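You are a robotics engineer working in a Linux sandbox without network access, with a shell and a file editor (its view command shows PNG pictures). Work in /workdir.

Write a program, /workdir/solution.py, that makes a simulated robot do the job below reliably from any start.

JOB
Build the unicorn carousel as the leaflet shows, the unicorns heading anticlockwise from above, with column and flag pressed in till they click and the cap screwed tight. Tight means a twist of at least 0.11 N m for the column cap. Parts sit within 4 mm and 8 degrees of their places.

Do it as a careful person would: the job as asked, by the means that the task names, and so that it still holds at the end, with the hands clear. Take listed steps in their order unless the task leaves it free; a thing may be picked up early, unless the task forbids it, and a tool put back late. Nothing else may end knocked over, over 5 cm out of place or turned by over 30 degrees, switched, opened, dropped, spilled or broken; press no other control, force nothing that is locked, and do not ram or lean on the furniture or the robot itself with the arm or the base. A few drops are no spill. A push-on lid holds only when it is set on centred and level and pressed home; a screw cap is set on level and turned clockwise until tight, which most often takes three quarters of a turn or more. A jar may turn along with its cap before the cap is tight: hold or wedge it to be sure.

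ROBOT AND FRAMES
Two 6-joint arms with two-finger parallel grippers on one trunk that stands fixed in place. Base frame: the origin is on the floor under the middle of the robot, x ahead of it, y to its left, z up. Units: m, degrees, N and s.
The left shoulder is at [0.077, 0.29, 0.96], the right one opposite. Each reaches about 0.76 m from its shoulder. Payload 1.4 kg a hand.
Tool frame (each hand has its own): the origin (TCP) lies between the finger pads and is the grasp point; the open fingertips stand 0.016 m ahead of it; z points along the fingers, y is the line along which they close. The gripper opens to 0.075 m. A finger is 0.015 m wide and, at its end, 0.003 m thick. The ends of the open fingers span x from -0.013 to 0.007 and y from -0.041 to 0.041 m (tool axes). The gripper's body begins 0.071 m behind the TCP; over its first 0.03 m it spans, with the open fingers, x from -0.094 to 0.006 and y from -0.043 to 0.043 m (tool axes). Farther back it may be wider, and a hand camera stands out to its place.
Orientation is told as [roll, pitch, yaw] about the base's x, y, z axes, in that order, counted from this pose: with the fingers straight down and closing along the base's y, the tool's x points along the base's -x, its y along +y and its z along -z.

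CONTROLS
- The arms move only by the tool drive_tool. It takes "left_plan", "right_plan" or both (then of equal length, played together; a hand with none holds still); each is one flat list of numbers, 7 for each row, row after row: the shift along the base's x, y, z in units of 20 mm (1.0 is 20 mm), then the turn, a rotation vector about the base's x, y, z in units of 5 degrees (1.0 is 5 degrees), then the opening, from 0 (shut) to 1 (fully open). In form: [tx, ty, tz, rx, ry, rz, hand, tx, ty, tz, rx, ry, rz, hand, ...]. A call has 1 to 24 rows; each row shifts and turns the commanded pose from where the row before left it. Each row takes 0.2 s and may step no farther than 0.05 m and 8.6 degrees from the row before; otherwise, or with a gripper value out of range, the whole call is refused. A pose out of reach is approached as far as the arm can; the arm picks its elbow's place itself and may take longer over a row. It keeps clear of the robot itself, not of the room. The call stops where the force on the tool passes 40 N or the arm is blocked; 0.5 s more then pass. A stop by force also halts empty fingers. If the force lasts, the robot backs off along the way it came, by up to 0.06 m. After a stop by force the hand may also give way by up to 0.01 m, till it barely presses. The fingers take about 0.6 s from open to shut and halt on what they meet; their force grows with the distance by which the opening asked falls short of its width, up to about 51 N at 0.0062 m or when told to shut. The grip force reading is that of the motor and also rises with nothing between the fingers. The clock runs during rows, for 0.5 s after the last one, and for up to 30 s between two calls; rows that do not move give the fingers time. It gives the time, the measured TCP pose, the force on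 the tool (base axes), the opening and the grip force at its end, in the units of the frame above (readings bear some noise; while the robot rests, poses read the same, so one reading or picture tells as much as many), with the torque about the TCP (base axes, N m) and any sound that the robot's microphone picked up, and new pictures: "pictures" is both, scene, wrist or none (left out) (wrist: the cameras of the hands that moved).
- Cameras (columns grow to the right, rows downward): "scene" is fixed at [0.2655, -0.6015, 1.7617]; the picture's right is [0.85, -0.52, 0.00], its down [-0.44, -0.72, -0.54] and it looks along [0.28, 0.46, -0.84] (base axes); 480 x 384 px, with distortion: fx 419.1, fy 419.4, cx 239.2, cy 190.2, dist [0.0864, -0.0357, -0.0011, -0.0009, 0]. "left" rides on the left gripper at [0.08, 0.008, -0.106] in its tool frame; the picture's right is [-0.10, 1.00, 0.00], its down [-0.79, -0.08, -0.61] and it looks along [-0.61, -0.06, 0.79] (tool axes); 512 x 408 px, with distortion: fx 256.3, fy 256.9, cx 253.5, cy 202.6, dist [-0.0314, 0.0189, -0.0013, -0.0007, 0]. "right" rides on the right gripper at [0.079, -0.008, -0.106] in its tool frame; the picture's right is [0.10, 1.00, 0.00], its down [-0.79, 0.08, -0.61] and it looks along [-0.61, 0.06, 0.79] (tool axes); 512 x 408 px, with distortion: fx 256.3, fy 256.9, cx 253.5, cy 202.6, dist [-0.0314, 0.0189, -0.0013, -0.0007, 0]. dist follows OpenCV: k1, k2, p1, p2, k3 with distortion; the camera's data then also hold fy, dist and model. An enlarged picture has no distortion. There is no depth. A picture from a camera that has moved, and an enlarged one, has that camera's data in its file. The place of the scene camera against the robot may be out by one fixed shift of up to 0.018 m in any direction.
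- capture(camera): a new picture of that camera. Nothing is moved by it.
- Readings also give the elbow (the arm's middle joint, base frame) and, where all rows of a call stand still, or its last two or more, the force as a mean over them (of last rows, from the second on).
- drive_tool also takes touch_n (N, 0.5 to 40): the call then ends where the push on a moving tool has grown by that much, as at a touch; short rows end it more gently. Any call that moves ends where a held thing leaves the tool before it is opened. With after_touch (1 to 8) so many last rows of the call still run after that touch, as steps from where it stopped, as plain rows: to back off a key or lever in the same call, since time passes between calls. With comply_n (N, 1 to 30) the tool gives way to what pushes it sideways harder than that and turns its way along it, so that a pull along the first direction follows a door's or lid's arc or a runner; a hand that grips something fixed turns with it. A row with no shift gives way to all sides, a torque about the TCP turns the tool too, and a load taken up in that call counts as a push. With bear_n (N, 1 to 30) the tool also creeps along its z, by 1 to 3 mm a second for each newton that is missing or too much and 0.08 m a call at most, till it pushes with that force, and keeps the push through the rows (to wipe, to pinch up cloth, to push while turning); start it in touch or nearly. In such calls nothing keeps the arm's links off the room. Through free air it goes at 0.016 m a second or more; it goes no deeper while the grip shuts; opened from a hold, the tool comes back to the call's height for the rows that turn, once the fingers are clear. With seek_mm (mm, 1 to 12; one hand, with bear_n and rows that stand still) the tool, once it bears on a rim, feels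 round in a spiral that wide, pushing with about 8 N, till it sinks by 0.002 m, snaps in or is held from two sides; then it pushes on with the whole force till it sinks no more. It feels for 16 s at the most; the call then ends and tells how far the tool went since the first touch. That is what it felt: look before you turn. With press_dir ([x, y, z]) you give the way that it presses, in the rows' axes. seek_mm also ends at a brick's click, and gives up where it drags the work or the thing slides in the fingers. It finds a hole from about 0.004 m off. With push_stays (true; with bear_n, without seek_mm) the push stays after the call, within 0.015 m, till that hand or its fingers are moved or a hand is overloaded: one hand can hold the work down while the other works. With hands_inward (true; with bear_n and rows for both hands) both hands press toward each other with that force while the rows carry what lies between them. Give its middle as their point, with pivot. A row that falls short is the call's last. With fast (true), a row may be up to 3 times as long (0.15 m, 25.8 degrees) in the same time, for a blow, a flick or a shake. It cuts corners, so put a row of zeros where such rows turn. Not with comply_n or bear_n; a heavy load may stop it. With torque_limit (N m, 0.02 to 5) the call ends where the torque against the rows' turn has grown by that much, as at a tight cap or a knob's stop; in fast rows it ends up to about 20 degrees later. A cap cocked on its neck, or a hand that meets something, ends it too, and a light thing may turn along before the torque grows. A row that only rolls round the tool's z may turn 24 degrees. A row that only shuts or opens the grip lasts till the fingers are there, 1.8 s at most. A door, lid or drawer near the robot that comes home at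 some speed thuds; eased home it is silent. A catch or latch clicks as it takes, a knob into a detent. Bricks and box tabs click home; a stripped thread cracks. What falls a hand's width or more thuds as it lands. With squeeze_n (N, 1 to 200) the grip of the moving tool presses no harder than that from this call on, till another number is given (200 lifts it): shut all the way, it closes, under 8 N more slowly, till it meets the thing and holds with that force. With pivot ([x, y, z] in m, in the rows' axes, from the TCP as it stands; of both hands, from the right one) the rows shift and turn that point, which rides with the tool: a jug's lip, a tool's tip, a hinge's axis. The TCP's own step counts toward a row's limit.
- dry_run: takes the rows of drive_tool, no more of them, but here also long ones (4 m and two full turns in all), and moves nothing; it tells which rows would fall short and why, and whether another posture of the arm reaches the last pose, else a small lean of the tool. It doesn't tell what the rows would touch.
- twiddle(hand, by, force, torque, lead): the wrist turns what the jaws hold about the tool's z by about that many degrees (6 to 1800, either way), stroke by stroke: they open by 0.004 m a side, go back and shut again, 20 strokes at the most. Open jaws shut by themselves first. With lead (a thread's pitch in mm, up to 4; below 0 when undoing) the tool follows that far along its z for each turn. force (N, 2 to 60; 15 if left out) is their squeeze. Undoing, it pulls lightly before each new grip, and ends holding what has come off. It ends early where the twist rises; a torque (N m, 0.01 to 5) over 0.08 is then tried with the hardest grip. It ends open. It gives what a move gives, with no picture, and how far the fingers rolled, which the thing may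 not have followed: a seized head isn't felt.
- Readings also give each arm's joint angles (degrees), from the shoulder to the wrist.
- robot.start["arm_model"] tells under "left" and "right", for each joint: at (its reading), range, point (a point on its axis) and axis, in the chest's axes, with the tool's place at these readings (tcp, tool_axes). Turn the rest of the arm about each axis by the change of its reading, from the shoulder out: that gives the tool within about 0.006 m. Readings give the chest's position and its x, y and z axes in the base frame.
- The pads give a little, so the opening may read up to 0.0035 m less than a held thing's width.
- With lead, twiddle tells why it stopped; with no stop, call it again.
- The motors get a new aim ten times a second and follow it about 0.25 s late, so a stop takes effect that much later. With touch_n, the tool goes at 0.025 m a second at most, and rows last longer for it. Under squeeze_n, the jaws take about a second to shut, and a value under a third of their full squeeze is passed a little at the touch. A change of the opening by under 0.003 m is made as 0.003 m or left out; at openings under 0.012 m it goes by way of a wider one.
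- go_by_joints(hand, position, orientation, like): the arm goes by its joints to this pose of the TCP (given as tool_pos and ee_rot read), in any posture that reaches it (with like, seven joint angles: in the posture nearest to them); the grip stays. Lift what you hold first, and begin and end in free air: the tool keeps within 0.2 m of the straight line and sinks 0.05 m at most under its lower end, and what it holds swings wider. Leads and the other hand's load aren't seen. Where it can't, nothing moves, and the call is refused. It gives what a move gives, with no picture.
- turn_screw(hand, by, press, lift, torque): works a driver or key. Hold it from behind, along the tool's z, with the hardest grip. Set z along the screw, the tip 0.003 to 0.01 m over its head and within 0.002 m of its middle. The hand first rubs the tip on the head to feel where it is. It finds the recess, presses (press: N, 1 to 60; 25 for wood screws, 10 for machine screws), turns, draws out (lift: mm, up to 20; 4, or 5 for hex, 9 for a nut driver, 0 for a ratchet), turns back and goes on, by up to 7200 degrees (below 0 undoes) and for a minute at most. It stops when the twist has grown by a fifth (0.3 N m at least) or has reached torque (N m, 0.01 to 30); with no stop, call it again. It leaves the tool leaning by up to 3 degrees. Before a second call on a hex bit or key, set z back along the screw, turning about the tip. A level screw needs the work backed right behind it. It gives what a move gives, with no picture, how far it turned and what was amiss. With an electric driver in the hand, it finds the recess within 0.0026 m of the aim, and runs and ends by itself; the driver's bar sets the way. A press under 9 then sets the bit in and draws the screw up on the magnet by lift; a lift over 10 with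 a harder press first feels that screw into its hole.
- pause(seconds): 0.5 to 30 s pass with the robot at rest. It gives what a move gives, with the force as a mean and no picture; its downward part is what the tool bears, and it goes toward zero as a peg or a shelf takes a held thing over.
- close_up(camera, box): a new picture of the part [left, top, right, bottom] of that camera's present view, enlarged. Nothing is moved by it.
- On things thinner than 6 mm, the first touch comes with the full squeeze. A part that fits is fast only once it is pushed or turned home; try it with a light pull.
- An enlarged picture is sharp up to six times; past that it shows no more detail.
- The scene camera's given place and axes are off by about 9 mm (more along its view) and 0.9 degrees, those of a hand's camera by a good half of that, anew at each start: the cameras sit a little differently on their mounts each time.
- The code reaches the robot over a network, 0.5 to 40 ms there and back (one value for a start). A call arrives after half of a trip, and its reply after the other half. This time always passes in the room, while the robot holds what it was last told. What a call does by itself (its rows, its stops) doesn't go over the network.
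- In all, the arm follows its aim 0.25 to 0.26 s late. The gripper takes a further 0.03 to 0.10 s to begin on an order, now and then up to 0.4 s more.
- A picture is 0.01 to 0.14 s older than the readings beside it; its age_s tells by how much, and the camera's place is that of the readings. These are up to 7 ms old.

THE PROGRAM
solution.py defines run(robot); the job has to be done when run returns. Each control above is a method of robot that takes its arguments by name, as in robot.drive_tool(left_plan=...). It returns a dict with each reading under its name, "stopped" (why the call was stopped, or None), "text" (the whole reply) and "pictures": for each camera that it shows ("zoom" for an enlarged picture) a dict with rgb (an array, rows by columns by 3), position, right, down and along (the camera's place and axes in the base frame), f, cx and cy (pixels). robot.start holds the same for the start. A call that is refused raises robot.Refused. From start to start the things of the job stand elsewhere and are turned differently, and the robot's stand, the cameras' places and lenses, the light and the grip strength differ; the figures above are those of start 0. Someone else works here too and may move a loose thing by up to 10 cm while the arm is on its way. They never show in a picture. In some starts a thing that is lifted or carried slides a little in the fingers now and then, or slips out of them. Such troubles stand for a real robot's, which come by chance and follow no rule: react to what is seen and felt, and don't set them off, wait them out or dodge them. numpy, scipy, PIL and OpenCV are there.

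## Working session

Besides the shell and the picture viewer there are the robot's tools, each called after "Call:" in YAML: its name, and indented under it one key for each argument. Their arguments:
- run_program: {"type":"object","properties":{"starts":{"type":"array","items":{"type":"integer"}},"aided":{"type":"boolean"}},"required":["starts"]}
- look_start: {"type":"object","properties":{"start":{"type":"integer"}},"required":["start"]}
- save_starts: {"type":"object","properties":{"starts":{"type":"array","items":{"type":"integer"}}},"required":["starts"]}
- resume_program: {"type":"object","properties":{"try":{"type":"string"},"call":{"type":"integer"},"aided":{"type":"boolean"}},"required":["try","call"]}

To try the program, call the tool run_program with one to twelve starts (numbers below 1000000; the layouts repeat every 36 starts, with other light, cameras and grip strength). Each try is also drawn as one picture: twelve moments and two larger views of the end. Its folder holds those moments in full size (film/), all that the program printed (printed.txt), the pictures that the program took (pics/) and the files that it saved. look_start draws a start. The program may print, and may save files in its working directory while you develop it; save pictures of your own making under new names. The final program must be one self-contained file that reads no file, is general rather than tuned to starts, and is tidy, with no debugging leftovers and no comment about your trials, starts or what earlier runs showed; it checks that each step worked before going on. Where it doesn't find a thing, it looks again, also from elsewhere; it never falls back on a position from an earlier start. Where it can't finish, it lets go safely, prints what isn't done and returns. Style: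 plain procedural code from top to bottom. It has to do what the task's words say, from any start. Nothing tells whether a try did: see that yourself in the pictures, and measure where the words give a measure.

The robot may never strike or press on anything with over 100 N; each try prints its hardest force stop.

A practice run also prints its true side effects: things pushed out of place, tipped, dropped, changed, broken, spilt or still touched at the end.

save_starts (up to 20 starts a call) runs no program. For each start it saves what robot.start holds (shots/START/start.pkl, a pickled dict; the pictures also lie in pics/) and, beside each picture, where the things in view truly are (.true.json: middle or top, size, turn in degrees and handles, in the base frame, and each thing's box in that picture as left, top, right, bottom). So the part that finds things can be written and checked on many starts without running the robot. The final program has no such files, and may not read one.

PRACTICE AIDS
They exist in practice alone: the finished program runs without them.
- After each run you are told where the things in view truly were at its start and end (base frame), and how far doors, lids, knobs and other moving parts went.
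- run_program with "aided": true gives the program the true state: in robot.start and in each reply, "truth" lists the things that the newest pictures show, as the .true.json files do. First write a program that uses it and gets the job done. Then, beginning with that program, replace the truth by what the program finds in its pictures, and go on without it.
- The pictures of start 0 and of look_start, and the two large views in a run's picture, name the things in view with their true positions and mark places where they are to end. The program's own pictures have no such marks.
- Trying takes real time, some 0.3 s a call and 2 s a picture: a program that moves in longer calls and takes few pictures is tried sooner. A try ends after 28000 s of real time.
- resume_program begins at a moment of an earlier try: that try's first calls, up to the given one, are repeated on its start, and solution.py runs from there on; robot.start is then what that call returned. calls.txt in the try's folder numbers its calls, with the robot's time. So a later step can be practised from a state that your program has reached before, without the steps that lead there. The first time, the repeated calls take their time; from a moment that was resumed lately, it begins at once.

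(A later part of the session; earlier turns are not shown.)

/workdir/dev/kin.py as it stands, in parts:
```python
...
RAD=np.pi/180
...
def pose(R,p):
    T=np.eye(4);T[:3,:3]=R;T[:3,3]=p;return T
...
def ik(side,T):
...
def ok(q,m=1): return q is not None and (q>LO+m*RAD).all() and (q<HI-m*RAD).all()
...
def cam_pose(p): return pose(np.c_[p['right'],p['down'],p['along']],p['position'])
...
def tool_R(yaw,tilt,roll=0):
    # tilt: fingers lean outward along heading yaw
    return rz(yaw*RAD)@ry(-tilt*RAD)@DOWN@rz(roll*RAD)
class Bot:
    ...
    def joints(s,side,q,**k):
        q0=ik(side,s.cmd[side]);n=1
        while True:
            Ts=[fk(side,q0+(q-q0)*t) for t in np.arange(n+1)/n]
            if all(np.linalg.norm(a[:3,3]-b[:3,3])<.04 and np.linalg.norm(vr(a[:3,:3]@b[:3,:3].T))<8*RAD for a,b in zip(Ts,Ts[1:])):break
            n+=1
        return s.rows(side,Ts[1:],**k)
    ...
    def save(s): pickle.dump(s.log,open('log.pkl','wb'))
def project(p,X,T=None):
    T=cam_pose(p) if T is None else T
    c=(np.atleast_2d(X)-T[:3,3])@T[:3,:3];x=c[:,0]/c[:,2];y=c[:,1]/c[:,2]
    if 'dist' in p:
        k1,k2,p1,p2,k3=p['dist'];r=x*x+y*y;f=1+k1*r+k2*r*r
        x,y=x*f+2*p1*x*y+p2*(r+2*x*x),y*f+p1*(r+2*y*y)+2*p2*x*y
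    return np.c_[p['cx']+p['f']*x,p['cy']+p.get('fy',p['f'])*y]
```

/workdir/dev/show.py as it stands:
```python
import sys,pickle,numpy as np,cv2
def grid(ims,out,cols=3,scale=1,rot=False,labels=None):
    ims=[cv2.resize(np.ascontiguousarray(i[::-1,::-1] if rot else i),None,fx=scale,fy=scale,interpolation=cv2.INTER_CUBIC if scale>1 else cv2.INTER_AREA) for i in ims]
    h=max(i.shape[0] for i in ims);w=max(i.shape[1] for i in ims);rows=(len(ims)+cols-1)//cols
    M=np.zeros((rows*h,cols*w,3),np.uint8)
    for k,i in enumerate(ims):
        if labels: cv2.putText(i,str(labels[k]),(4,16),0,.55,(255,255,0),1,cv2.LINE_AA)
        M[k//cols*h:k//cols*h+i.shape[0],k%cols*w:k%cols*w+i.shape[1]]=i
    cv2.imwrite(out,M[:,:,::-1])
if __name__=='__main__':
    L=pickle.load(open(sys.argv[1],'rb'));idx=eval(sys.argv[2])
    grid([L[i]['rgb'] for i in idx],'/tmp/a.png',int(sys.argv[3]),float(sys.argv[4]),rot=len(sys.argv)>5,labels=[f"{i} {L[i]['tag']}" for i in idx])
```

View /tmp/b.png

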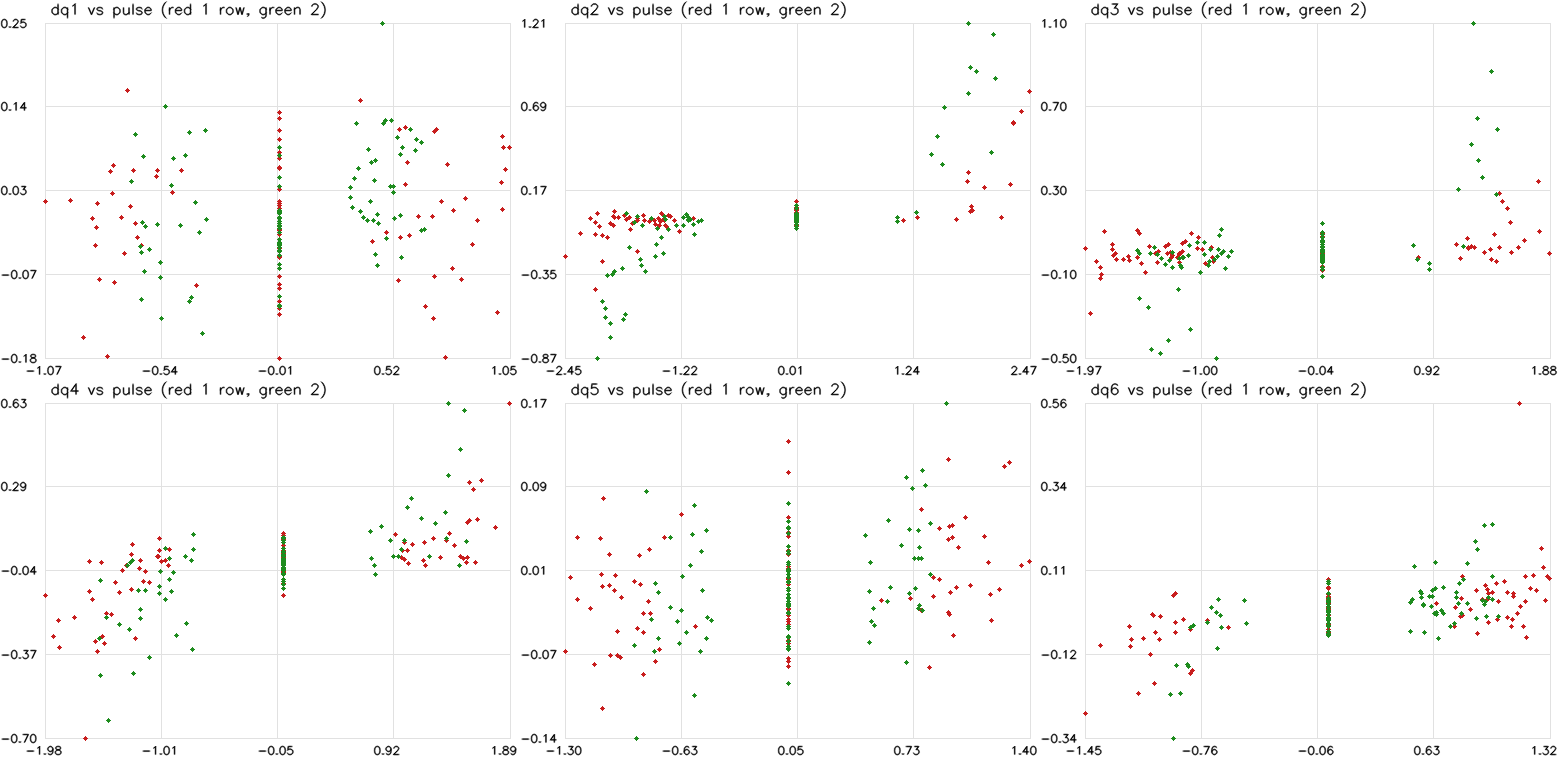

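View /tmp/a.png

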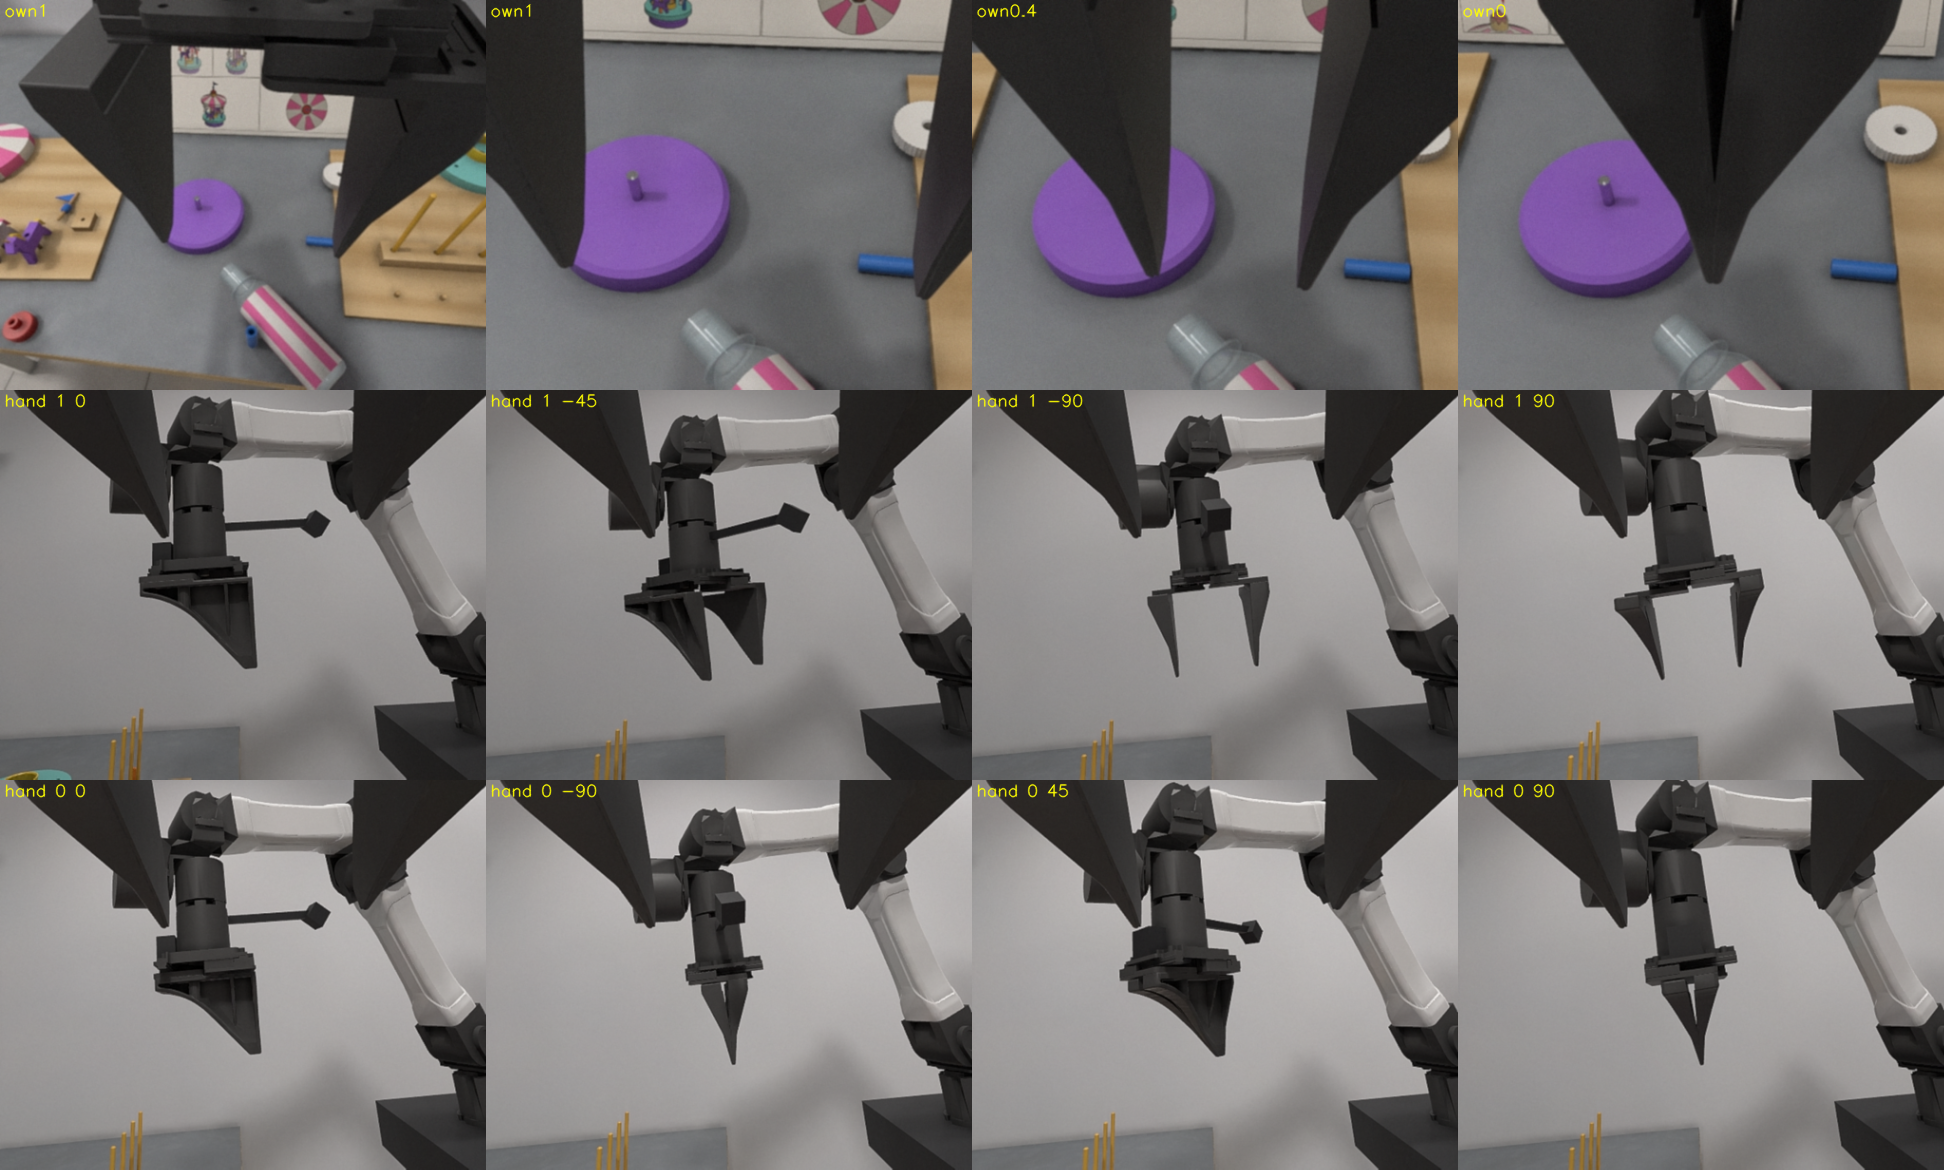

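```bash
cd /workdir
cat > solution.py <<'EOF'
import sys; sys.path.insert(0,'/workdir/dev')
from kin import *
def run(robot):
    B=Bot(robot);rng=np.random.default_rng(0);seen={}
    def note(r):
        for t in r.get('truth',[]): seen[(t['name'],tuple(t['centre']))]=t
    note(robot.start)
    def look(side,tgt,size,tag,elev,az,dist=.3):
        # camera line of sight: az deg heading, elev deg below horizontal
        d=np.array([np.cos(az*RAD)*np.cos(elev*RAD),np.sin(az*RAD)*np.cos(elev*RAD),-np.sin(elev*RAD)]);best=None
        for i in range(3000):
            R=tool_R(az+rng.uniform(-30,30),rng.uniform(-10,70),rng.uniform(-30,30));C=pose(R,[0,0,0])@B.mount[side]
            v=C[:3,:3].T@d;v=v[:2]/v[2]
            if not(abs(v[0])<.5 and -.6<v[1]<-.25): continue
            T=pose(R,np.array(tgt)-d*rng.uniform(dist,dist+.12)-C[:3,3]);q=ik(side,T)
            if ok(q,3) and T[2,3]>.895 and (T@B.mount[side])[2,3]>.9 and (T@B.mount[side])[0,3]>.18: best=q;break
        if best is None: print('none',tag,elev,az);return
        B.joints(side,best);C=B.T(side)@B.mount[side];p=dict(robot.start['pictures'][side]);u=project(p,tgt,C)[0]
        w=max(86,256*size/np.linalg.norm(C[:3,3]-tgt)*1.3+25)
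        r=robot.close_up(camera=side,box=[float(x) for x in (max(0,u[0]-w/2),max(0,u[1]-w*.4),u[0]+w/2,u[1]+w*.4)]);note(r)
        p=dict(r['pictures']['zoom']);p.update(tag=tag,cam=side,reading={k:v for k,v in B.r.items() if k not in('pictures','text')},tgt=tgt);B.log.append(p)
    for x in range(0,480,120):
        for y in range(0,384,96): note(robot.close_up(camera='scene',box=[x,y,x+120,y+96]))
    at=lambda n,i=0:sorted([k[1] for k in seen if k[0]==n],key=lambda c:c[1])[i]
    B.joints('left',np.array([20,-10,100,70,0,0])*RAD)
    for n,sz in (('carousel base',.13),('bearing disc',.05),('striped column',.17),('long straw',.04),('short straw',.03),('carousel deck',.06),('carousel pole',.13)):
        for el,az in ((30,15),(55,0),(40,40)): look('right',at(n),sz,n,el,az)
    B.joints('right',np.array([-20,-10,100,70,0,0])*RAD)
    for n,sz in (('striped canopy',.16),('column cap',.04),('roof crown',.04),('roof flag',.07),('foam unicorn',.07)):
        for el,az in ((30,-15),(55,0),(40,-40)): look('left',at(n),sz,n,el,az)
    for el,az in ((30,-90),(50,-90),(35,-60),(75,-40)): look('left',at('foam unicorn',3),.07,'uni',el,az)
    names=set()
    for k,t in seen.items():
        if k[0] not in names: print(t)
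        names.add(k[0])
    B.save()
EOF
```

```text
(no output)
```

Call:
run_program:
  starts: [1]
  aided: true

```text
start 1: the program crashed; ended at 15 s after 29 calls; force stops 0; side effects: none; picture: runs/009_start1/film.png
truly, at the start (base frame, m): carousel base middle [0.593, 0.006, 0.763], turned -85.0 degrees; bearing disc middle [0.621, -0.133, 0.745], turned -23.0 degrees; carousel deck middle [0.655, -0.438, 0.764], turned 18.0 degrees; carousel pole middle [0.527, -0.227, 0.811], turned -90.0 degrees; long straw middle [0.404, -0.315, 0.76], turned -60.0 degrees; foam unicorn middle [0.497, 0.406, 0.779], turned -174.0 degrees; carousel pole middle [0.527, -0.277, 0.811], turned -90.0 degrees; short straw middle [0.455, -0.072, 0.749], turned 165.0 degrees; foam unicorn middle [0.502, 0.357, 0.779], turned -174.0 degrees; carousel pole middle [0.527, -0.327, 0.811], turned -90.0 degrees; long straw middle [0.52, -0.465, 0.76], turned 158.0 degrees; foam unicorn middle [0.507, 0.307, 0.779], turned -174.0 degrees; carousel pole middle [0.527, -0.377, 0.811], turned -90.0 degrees; short straw middle [0.474, -0.235, 0.758], turned 52.0 degrees; foam unicorn middle [0.513, 0.257, 0.779], turned -174.0 degrees; striped canopy middle [0.666, 0.462, 0.775], turned 3.0 degrees
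truly, at the end (base frame, m): carousel base middle [0.593, 0.006, 0.763], turned -85.0 degrees; bearing disc middle [0.621, -0.133, 0.745], turned -23.0 degrees; carousel deck middle [0.655, -0.438, 0.764], turned 18.0 degrees; carousel pole middle [0.527, -0.227, 0.811], turned -90.0 degrees; long straw middle [0.404, -0.315, 0.76], turned -60.0 degrees; foam unicorn middle [0.497, 0.406, 0.779], turned -174.0 degrees; carousel pole middle [0.527, -0.277, 0.811], turned -90.0 degrees; short straw middle [0.455, -0.072, 0.749], turned 165.0 degrees; foam unicorn middle [0.502, 0.357, 0.779], turned -174.0 degrees; carousel pole middle [0.527, -0.327, 0.811], turned -90.0 degrees; long straw middle [0.52, -0.465, 0.76], turned 158.0 degrees; foam unicorn middle [0.507, 0.307, 0.779], turned -174.0 degrees; carousel pole middle [0.527, -0.377, 0.811], turned -90.0 degrees; short straw middle [0.474, -0.235, 0.758], turned 52.0 degrees; foam unicorn middle [0.513, 0.257, 0.779], turned -174.0 degrees; striped canopy middle [0.666, 0.462, 0.775], turned 3.0 degrees
Traceback (most recent call last):
  File "solution.py", line 27, in run
    for el,az in ((30,15),(55,0),(40,40)): look('right',at(n),sz,n,el,az)
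                                                        ~~^^^
  File "solution.py", line 24, in <lambda>
    at=lambda n,i=0:sorted([k[1] for k in seen if k[0]==n],key=lambda c:c[1])[i]
                    ~~~~~~~~~~~~~~~~~~~~~~~~~~~~~~~~~~~~~~~~~~~~~~~~~~~~~~~~~^^^
IndexError: list index out of range
```

```bash
cd /workdir && python3 - <<'EOF'
import sys; sys.path.insert(0,'dev')
from kin import *
L=pickle.load(open('runs/004_start0/log.pkl','rb'))
for i,u,z in ((16,(340,190),.755),(20,(260,80),.755),(22,(375,90),.76)):
    p=L[i];C=cam_pose(p);d=C[:3,:3]@[(u[0]-p['cx'])/p['f'],(u[1]-p['cy'])/p['f'],1];print(p['tag'],C[:3,3]+d*(z-C[2,3])/d[2])
s=open('solution.py').read()
s=s.replace("""    for x in range(0,480,120):
        for y in range(0,384,96): note(robot.close_up(camera='scene',box=[x,y,x+120,y+96]))
""","""    for n,c in (('striped column',(.447,-.142,.761)),('column cap',(.415,.132,.75)),('roof crown',(.515,.385,.752)),('roof flag',(.583,.178,.755))): seen[(n,c)]={}
""").replace("        if k[0] not in names: print(t)\n        names.add(k[0])","        if t and k[0] not in names: print(t);names.add(k[0])")
s=s.replace("B.joints(side,best);","note(B.joints(side,best,pictures='wrist'));")
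s=s.replace("at=lambda n,i=0:sorted([k[1] for k in seen if k[0]==n],key=lambda c:c[1])[i]","seen0=list(seen);at=lambda n,i=0:sorted([k[1] for k in seen0 if k[0]==n],key=lambda c:c[1])[i]")
open('solution.py','w').write(s)
EOF
```

```text
flag [0.5885 0.1635 0.755 ]
crown [0.4995 0.3789 0.755 ]
cap [0.4135 0.144  0.76  ]
```

Call:
run_program:
  starts: [0]
  aided: true

```text
start 0: the program ran to its end; ended at 78 s after 76 calls; force stops 0; side effects: none; picture: runs/010_start0/film.png
truly, at the start (base frame, m): carousel base middle [0.592, -0.027, 0.763], turned -73.0 degrees; bearing disc middle [0.679, -0.226, 0.754], turned -39.0 degrees; carousel deck middle [0.736, -0.44, 0.764], turned -144.0 degrees; carousel pole middle [0.544, -0.281, 0.811], turned -89.0 degrees; long straw middle [0.427, -0.12, 0.76], turned -94.0 degrees; foam unicorn middle [0.502, 0.33, 0.779], turned -175.0 degrees; carousel pole middle [0.545, -0.331, 0.811], turned -89.0 degrees; short straw middle [0.4, -0.39, 0.749], turned -148.0 degrees; foam unicorn middle [0.507, 0.28, 0.779], turned -175.0 degrees; carousel pole middle [0.546, -0.381, 0.811], turned -89.0 degrees; long straw middle [0.564, -0.197, 0.745], turned -1.0 degrees; foam unicorn middle [0.511, 0.23, 0.779], turned -175.0 degrees; carousel pole middle [0.547, -0.431, 0.811], turned -89.0 degrees; short straw middle [0.572, -0.488, 0.758], turned -89.0 degrees; foam unicorn middle [0.516, 0.18, 0.779], turned -175.0 degrees; striped canopy middle [0.682, 0.376, 0.775], turned -94.0 degrees
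truly, at the end (base frame, m): carousel base middle [0.592, -0.027, 0.763], turned -73.0 degrees; bearing disc middle [0.679, -0.226, 0.754], turned -39.0 degrees; carousel deck middle [0.736, -0.44, 0.764], turned -144.0 degrees; carousel pole middle [0.544, -0.281, 0.811], turned -89.0 degrees; long straw middle [0.427, -0.12, 0.76], turned -94.0 degrees; foam unicorn middle [0.502, 0.33, 0.779], turned -175.0 degrees; carousel pole middle [0.545, -0.331, 0.811], turned -89.0 degrees; short straw middle [0.4, -0.39, 0.749], turned -148.0 degrees; foam unicorn middle [0.507, 0.28, 0.779], turned -175.0 degrees; carousel pole middle [0.546, -0.381, 0.811], turned -89.0 degrees; long straw middle [0.564, -0.197, 0.745], turned -1.0 degrees; foam unicorn middle [0.511, 0.23, 0.779], turned -175.0 degrees; carousel pole middle [0.547, -0.431, 0.811], turned -89.0 degrees; short straw middle [0.572, -0.488, 0.758], turned -89.0 degrees; foam unicorn middle [0.516, 0.18, 0.779], turned -175.0 degrees; striped canopy middle [0.682, 0.376, 0.775], turned -94.0 degrees
none carousel deck 55 0
none column cap 30 -15
none uni 30 -90
{'name': 'carousel base', 'centre': [0.592, -0.027, 0.763], 'size': [0.124, 0.124, 0.046], 'yaw': -73.0, 'tilt': 0, 'foot_top_z': [0.74, 0.786]}
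{'name': 'bearing disc', 'centre': [0.679, -0.226, 0.754], 'size': [0.05, 0.05, 0.01], 'yaw': -39.0, 'tilt': 0, 'foot_top_z': [0.749, 0.759]}
{'name': 'carousel deck', 'centre': [0.736, -0.44, 0.764], 'size': [0.15, 0.15, 0.031], 'yaw': -144.0, 'tilt': 0, 'foot_top_z': [0.749, 0.78]}
{'name': 'carousel pole', 'centre': [0.544, -0.281, 0.811], 'size': [0.006, 0.006, 0.124], 'yaw': -89.0, 'tilt': 2, 'foot_top_z': [0.749, 0.873]}
{'name': 'long straw', 'centre': [0.427, -0.12, 0.76], 'size': [0.012, 0.012, 0.04], 'yaw': -94.0, 'tilt': 0, 'foot_top_z': [0.74, 0.78]}
{'name': 'foam unicorn', 'centre': [0.502, 0.33, 0.779], 'size': [0.064, 0.012, 0.061], 'yaw': -175.0, 'tilt': 0, 'foot_top_z': [0.749, 0.81]}
{'name': 'short straw', 'centre': [0.4, -0.39, 0.749], 'size': [0.012, 0.012, 0.019], 'yaw': -148.0, 'tilt': 0, 'foot_top_z': [0.74, 0.759]}
{'name': 'striped canopy', 'centre': [0.682, 0.376, 0.775], 'size': [0.16, 0.16, 0.056], 'yaw': -94.0, 'tilt': 5, 'foot_top_z': [0.738, 0.811]}
{'name': 'roof crown', 'centre': [0.499, 0.381, 0.757], 'size': [0.039, 0.039, 0.025], 'yaw': 149.0, 'tilt': 16, 'foot_top_z': [0.738, 0.777]}
```

```bash
cd /workdir && python3 -c "
import pickle
L=pickle.load(open('runs/010_start0/log.pkl','rb'));print([(i,p['tag'][-6:]) for i,p in enumerate(L)])"; python3 dev/show.py runs/010_start0/log.pkl "[0,3,6,8,9,12,15,20,23,24,25,28,30,34,35,36]" 4 0.95 rot
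```

```text
[(0, 'l base'), (1, 'l base'), (2, 'l base'), (3, 'g disc'), (4, 'g disc'), (5, 'g disc'), (6, 'column'), (7, 'column'), (8, 'column'), (9, ' straw'), (10, ' straw'), (11, ' straw'), (12, ' straw'), (13, ' straw'), (14, ' straw'), (15, 'l deck'), (16, 'l deck'), (17, 'l pole'), (18, 'l pole'), (19, 'l pole'), (20, 'canopy'), (21, 'canopy'), (22, 'canopy'), (23, 'mn cap'), (24, 'mn cap'), (25, ' crown'), (26, ' crown'), (27, ' crown'), (28, 'f flag'), (29, 'f flag'), (30, 'f flag'), (31, 'nicorn'), (32, 'nicorn'), (33, 'nicorn'), (34, 'uni'), (35, 'uni'), (36, 'uni')]
```

View /tmp/a.png

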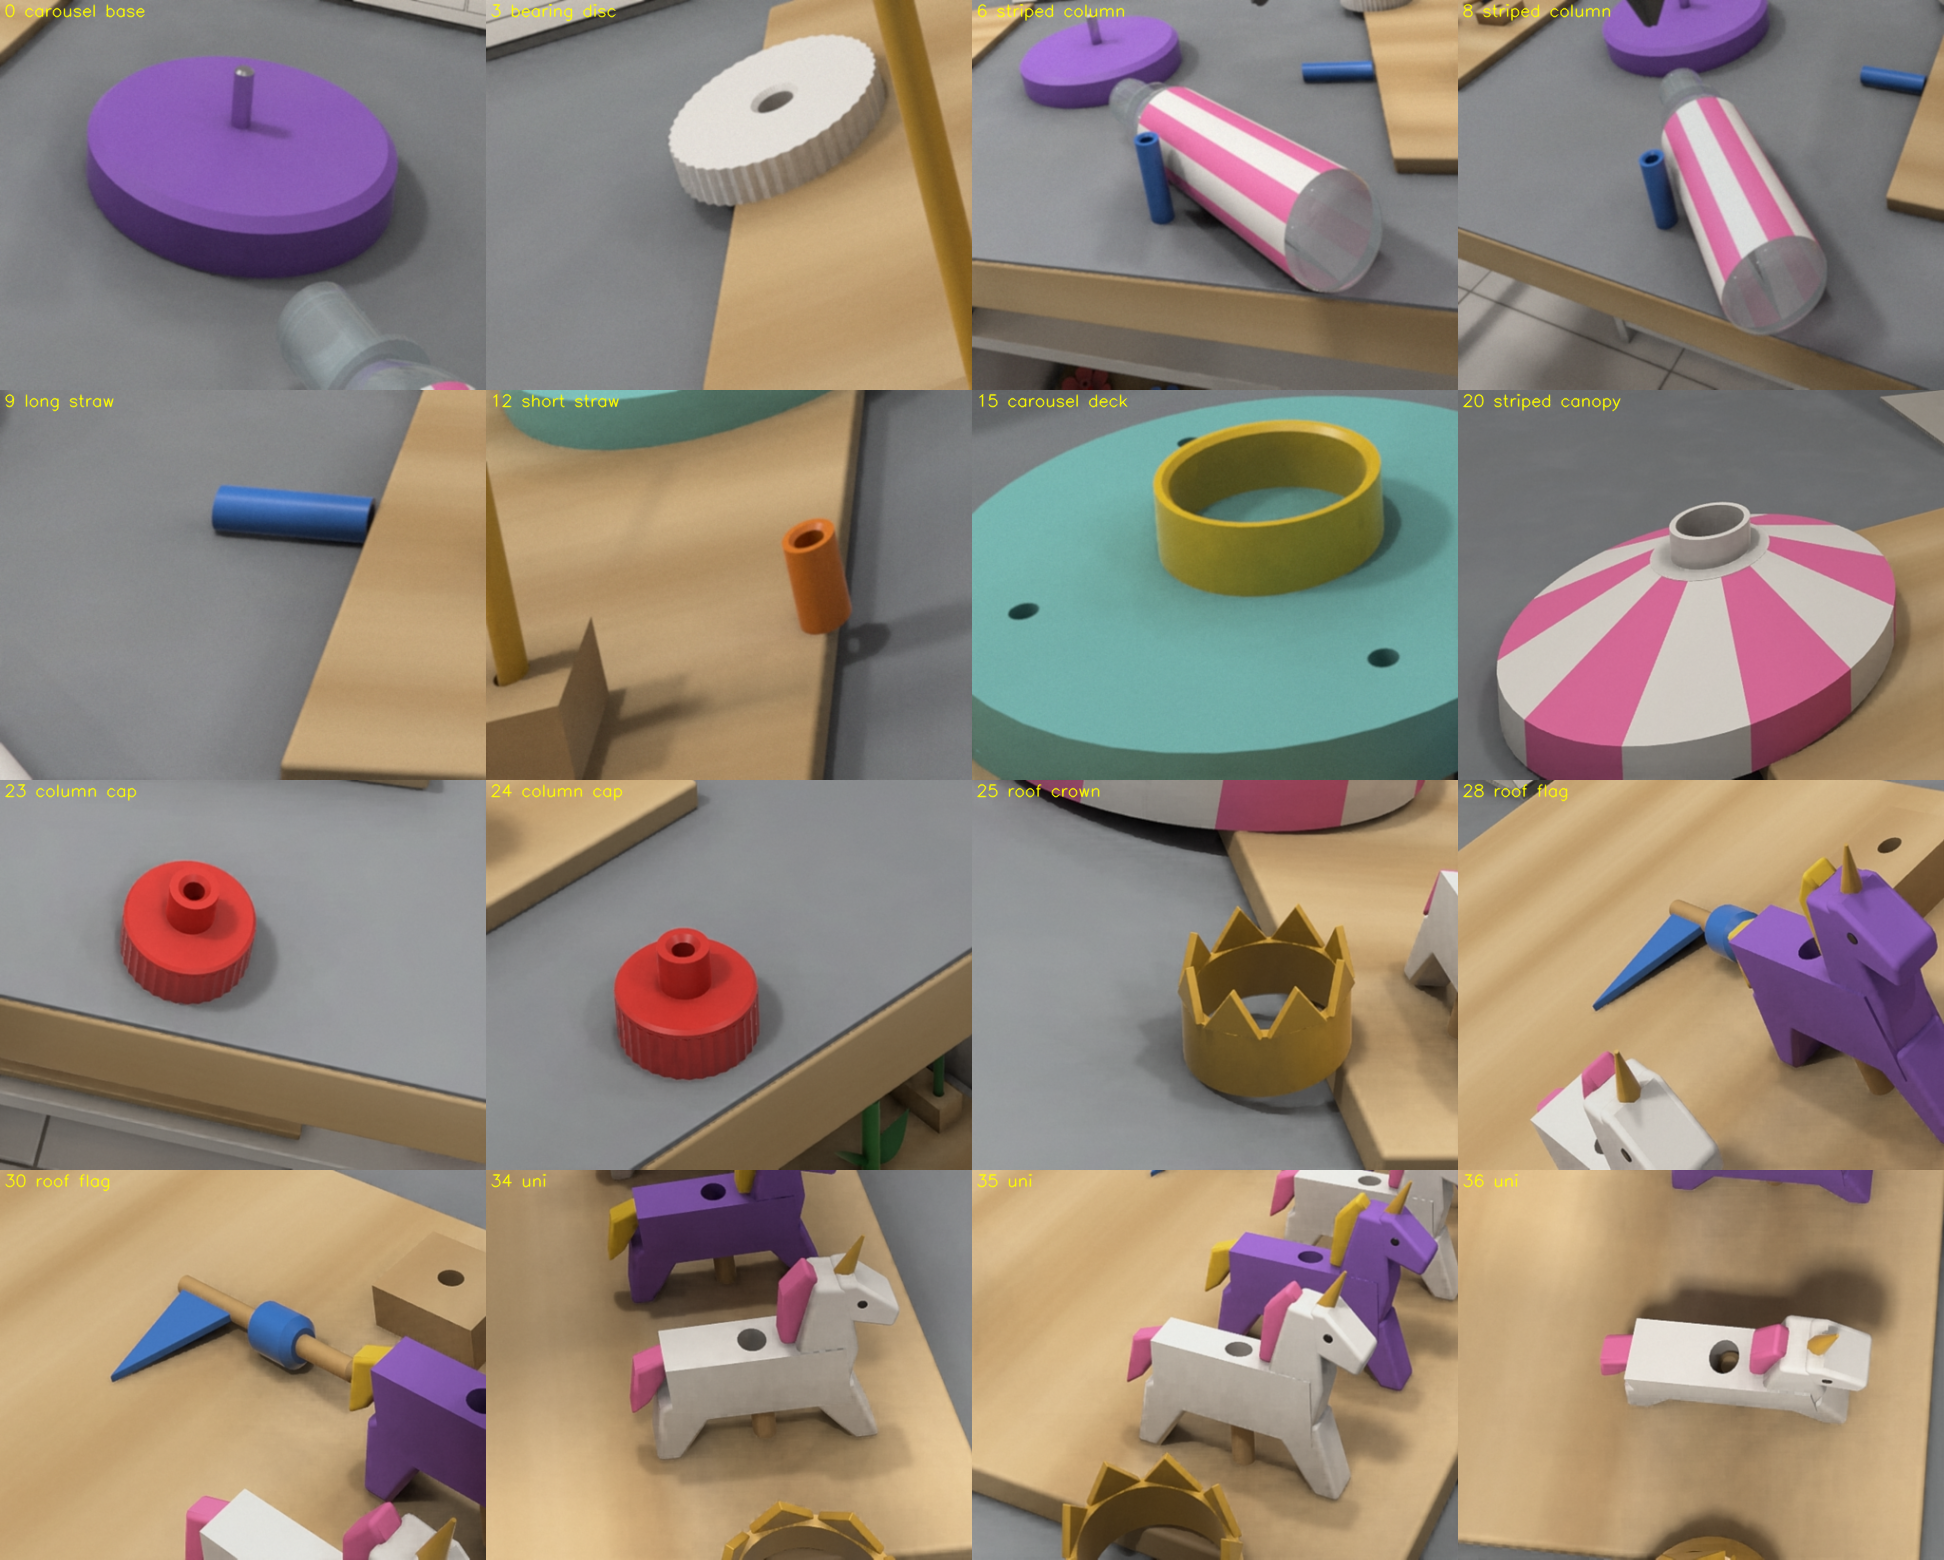

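```bash
cd /workdir; ls; wc -l dev/*.py; ls runs
```

```text
dev
mont.py
pics
runs
shots
solution.py
start0
   29 dev/cal1.py
   14 dev/cal2.py
   40 dev/cal3.py
   31 dev/cal4.py
  123 dev/fit.py
   91 dev/kin.py
   17 dev/plot.py
   12 dev/show.py
  357 total
002_start0
003_start0
004_start0
005_start3
005_start4
006_start4
007_start3
007_start4
008_start0
009_start1
010_start0
```

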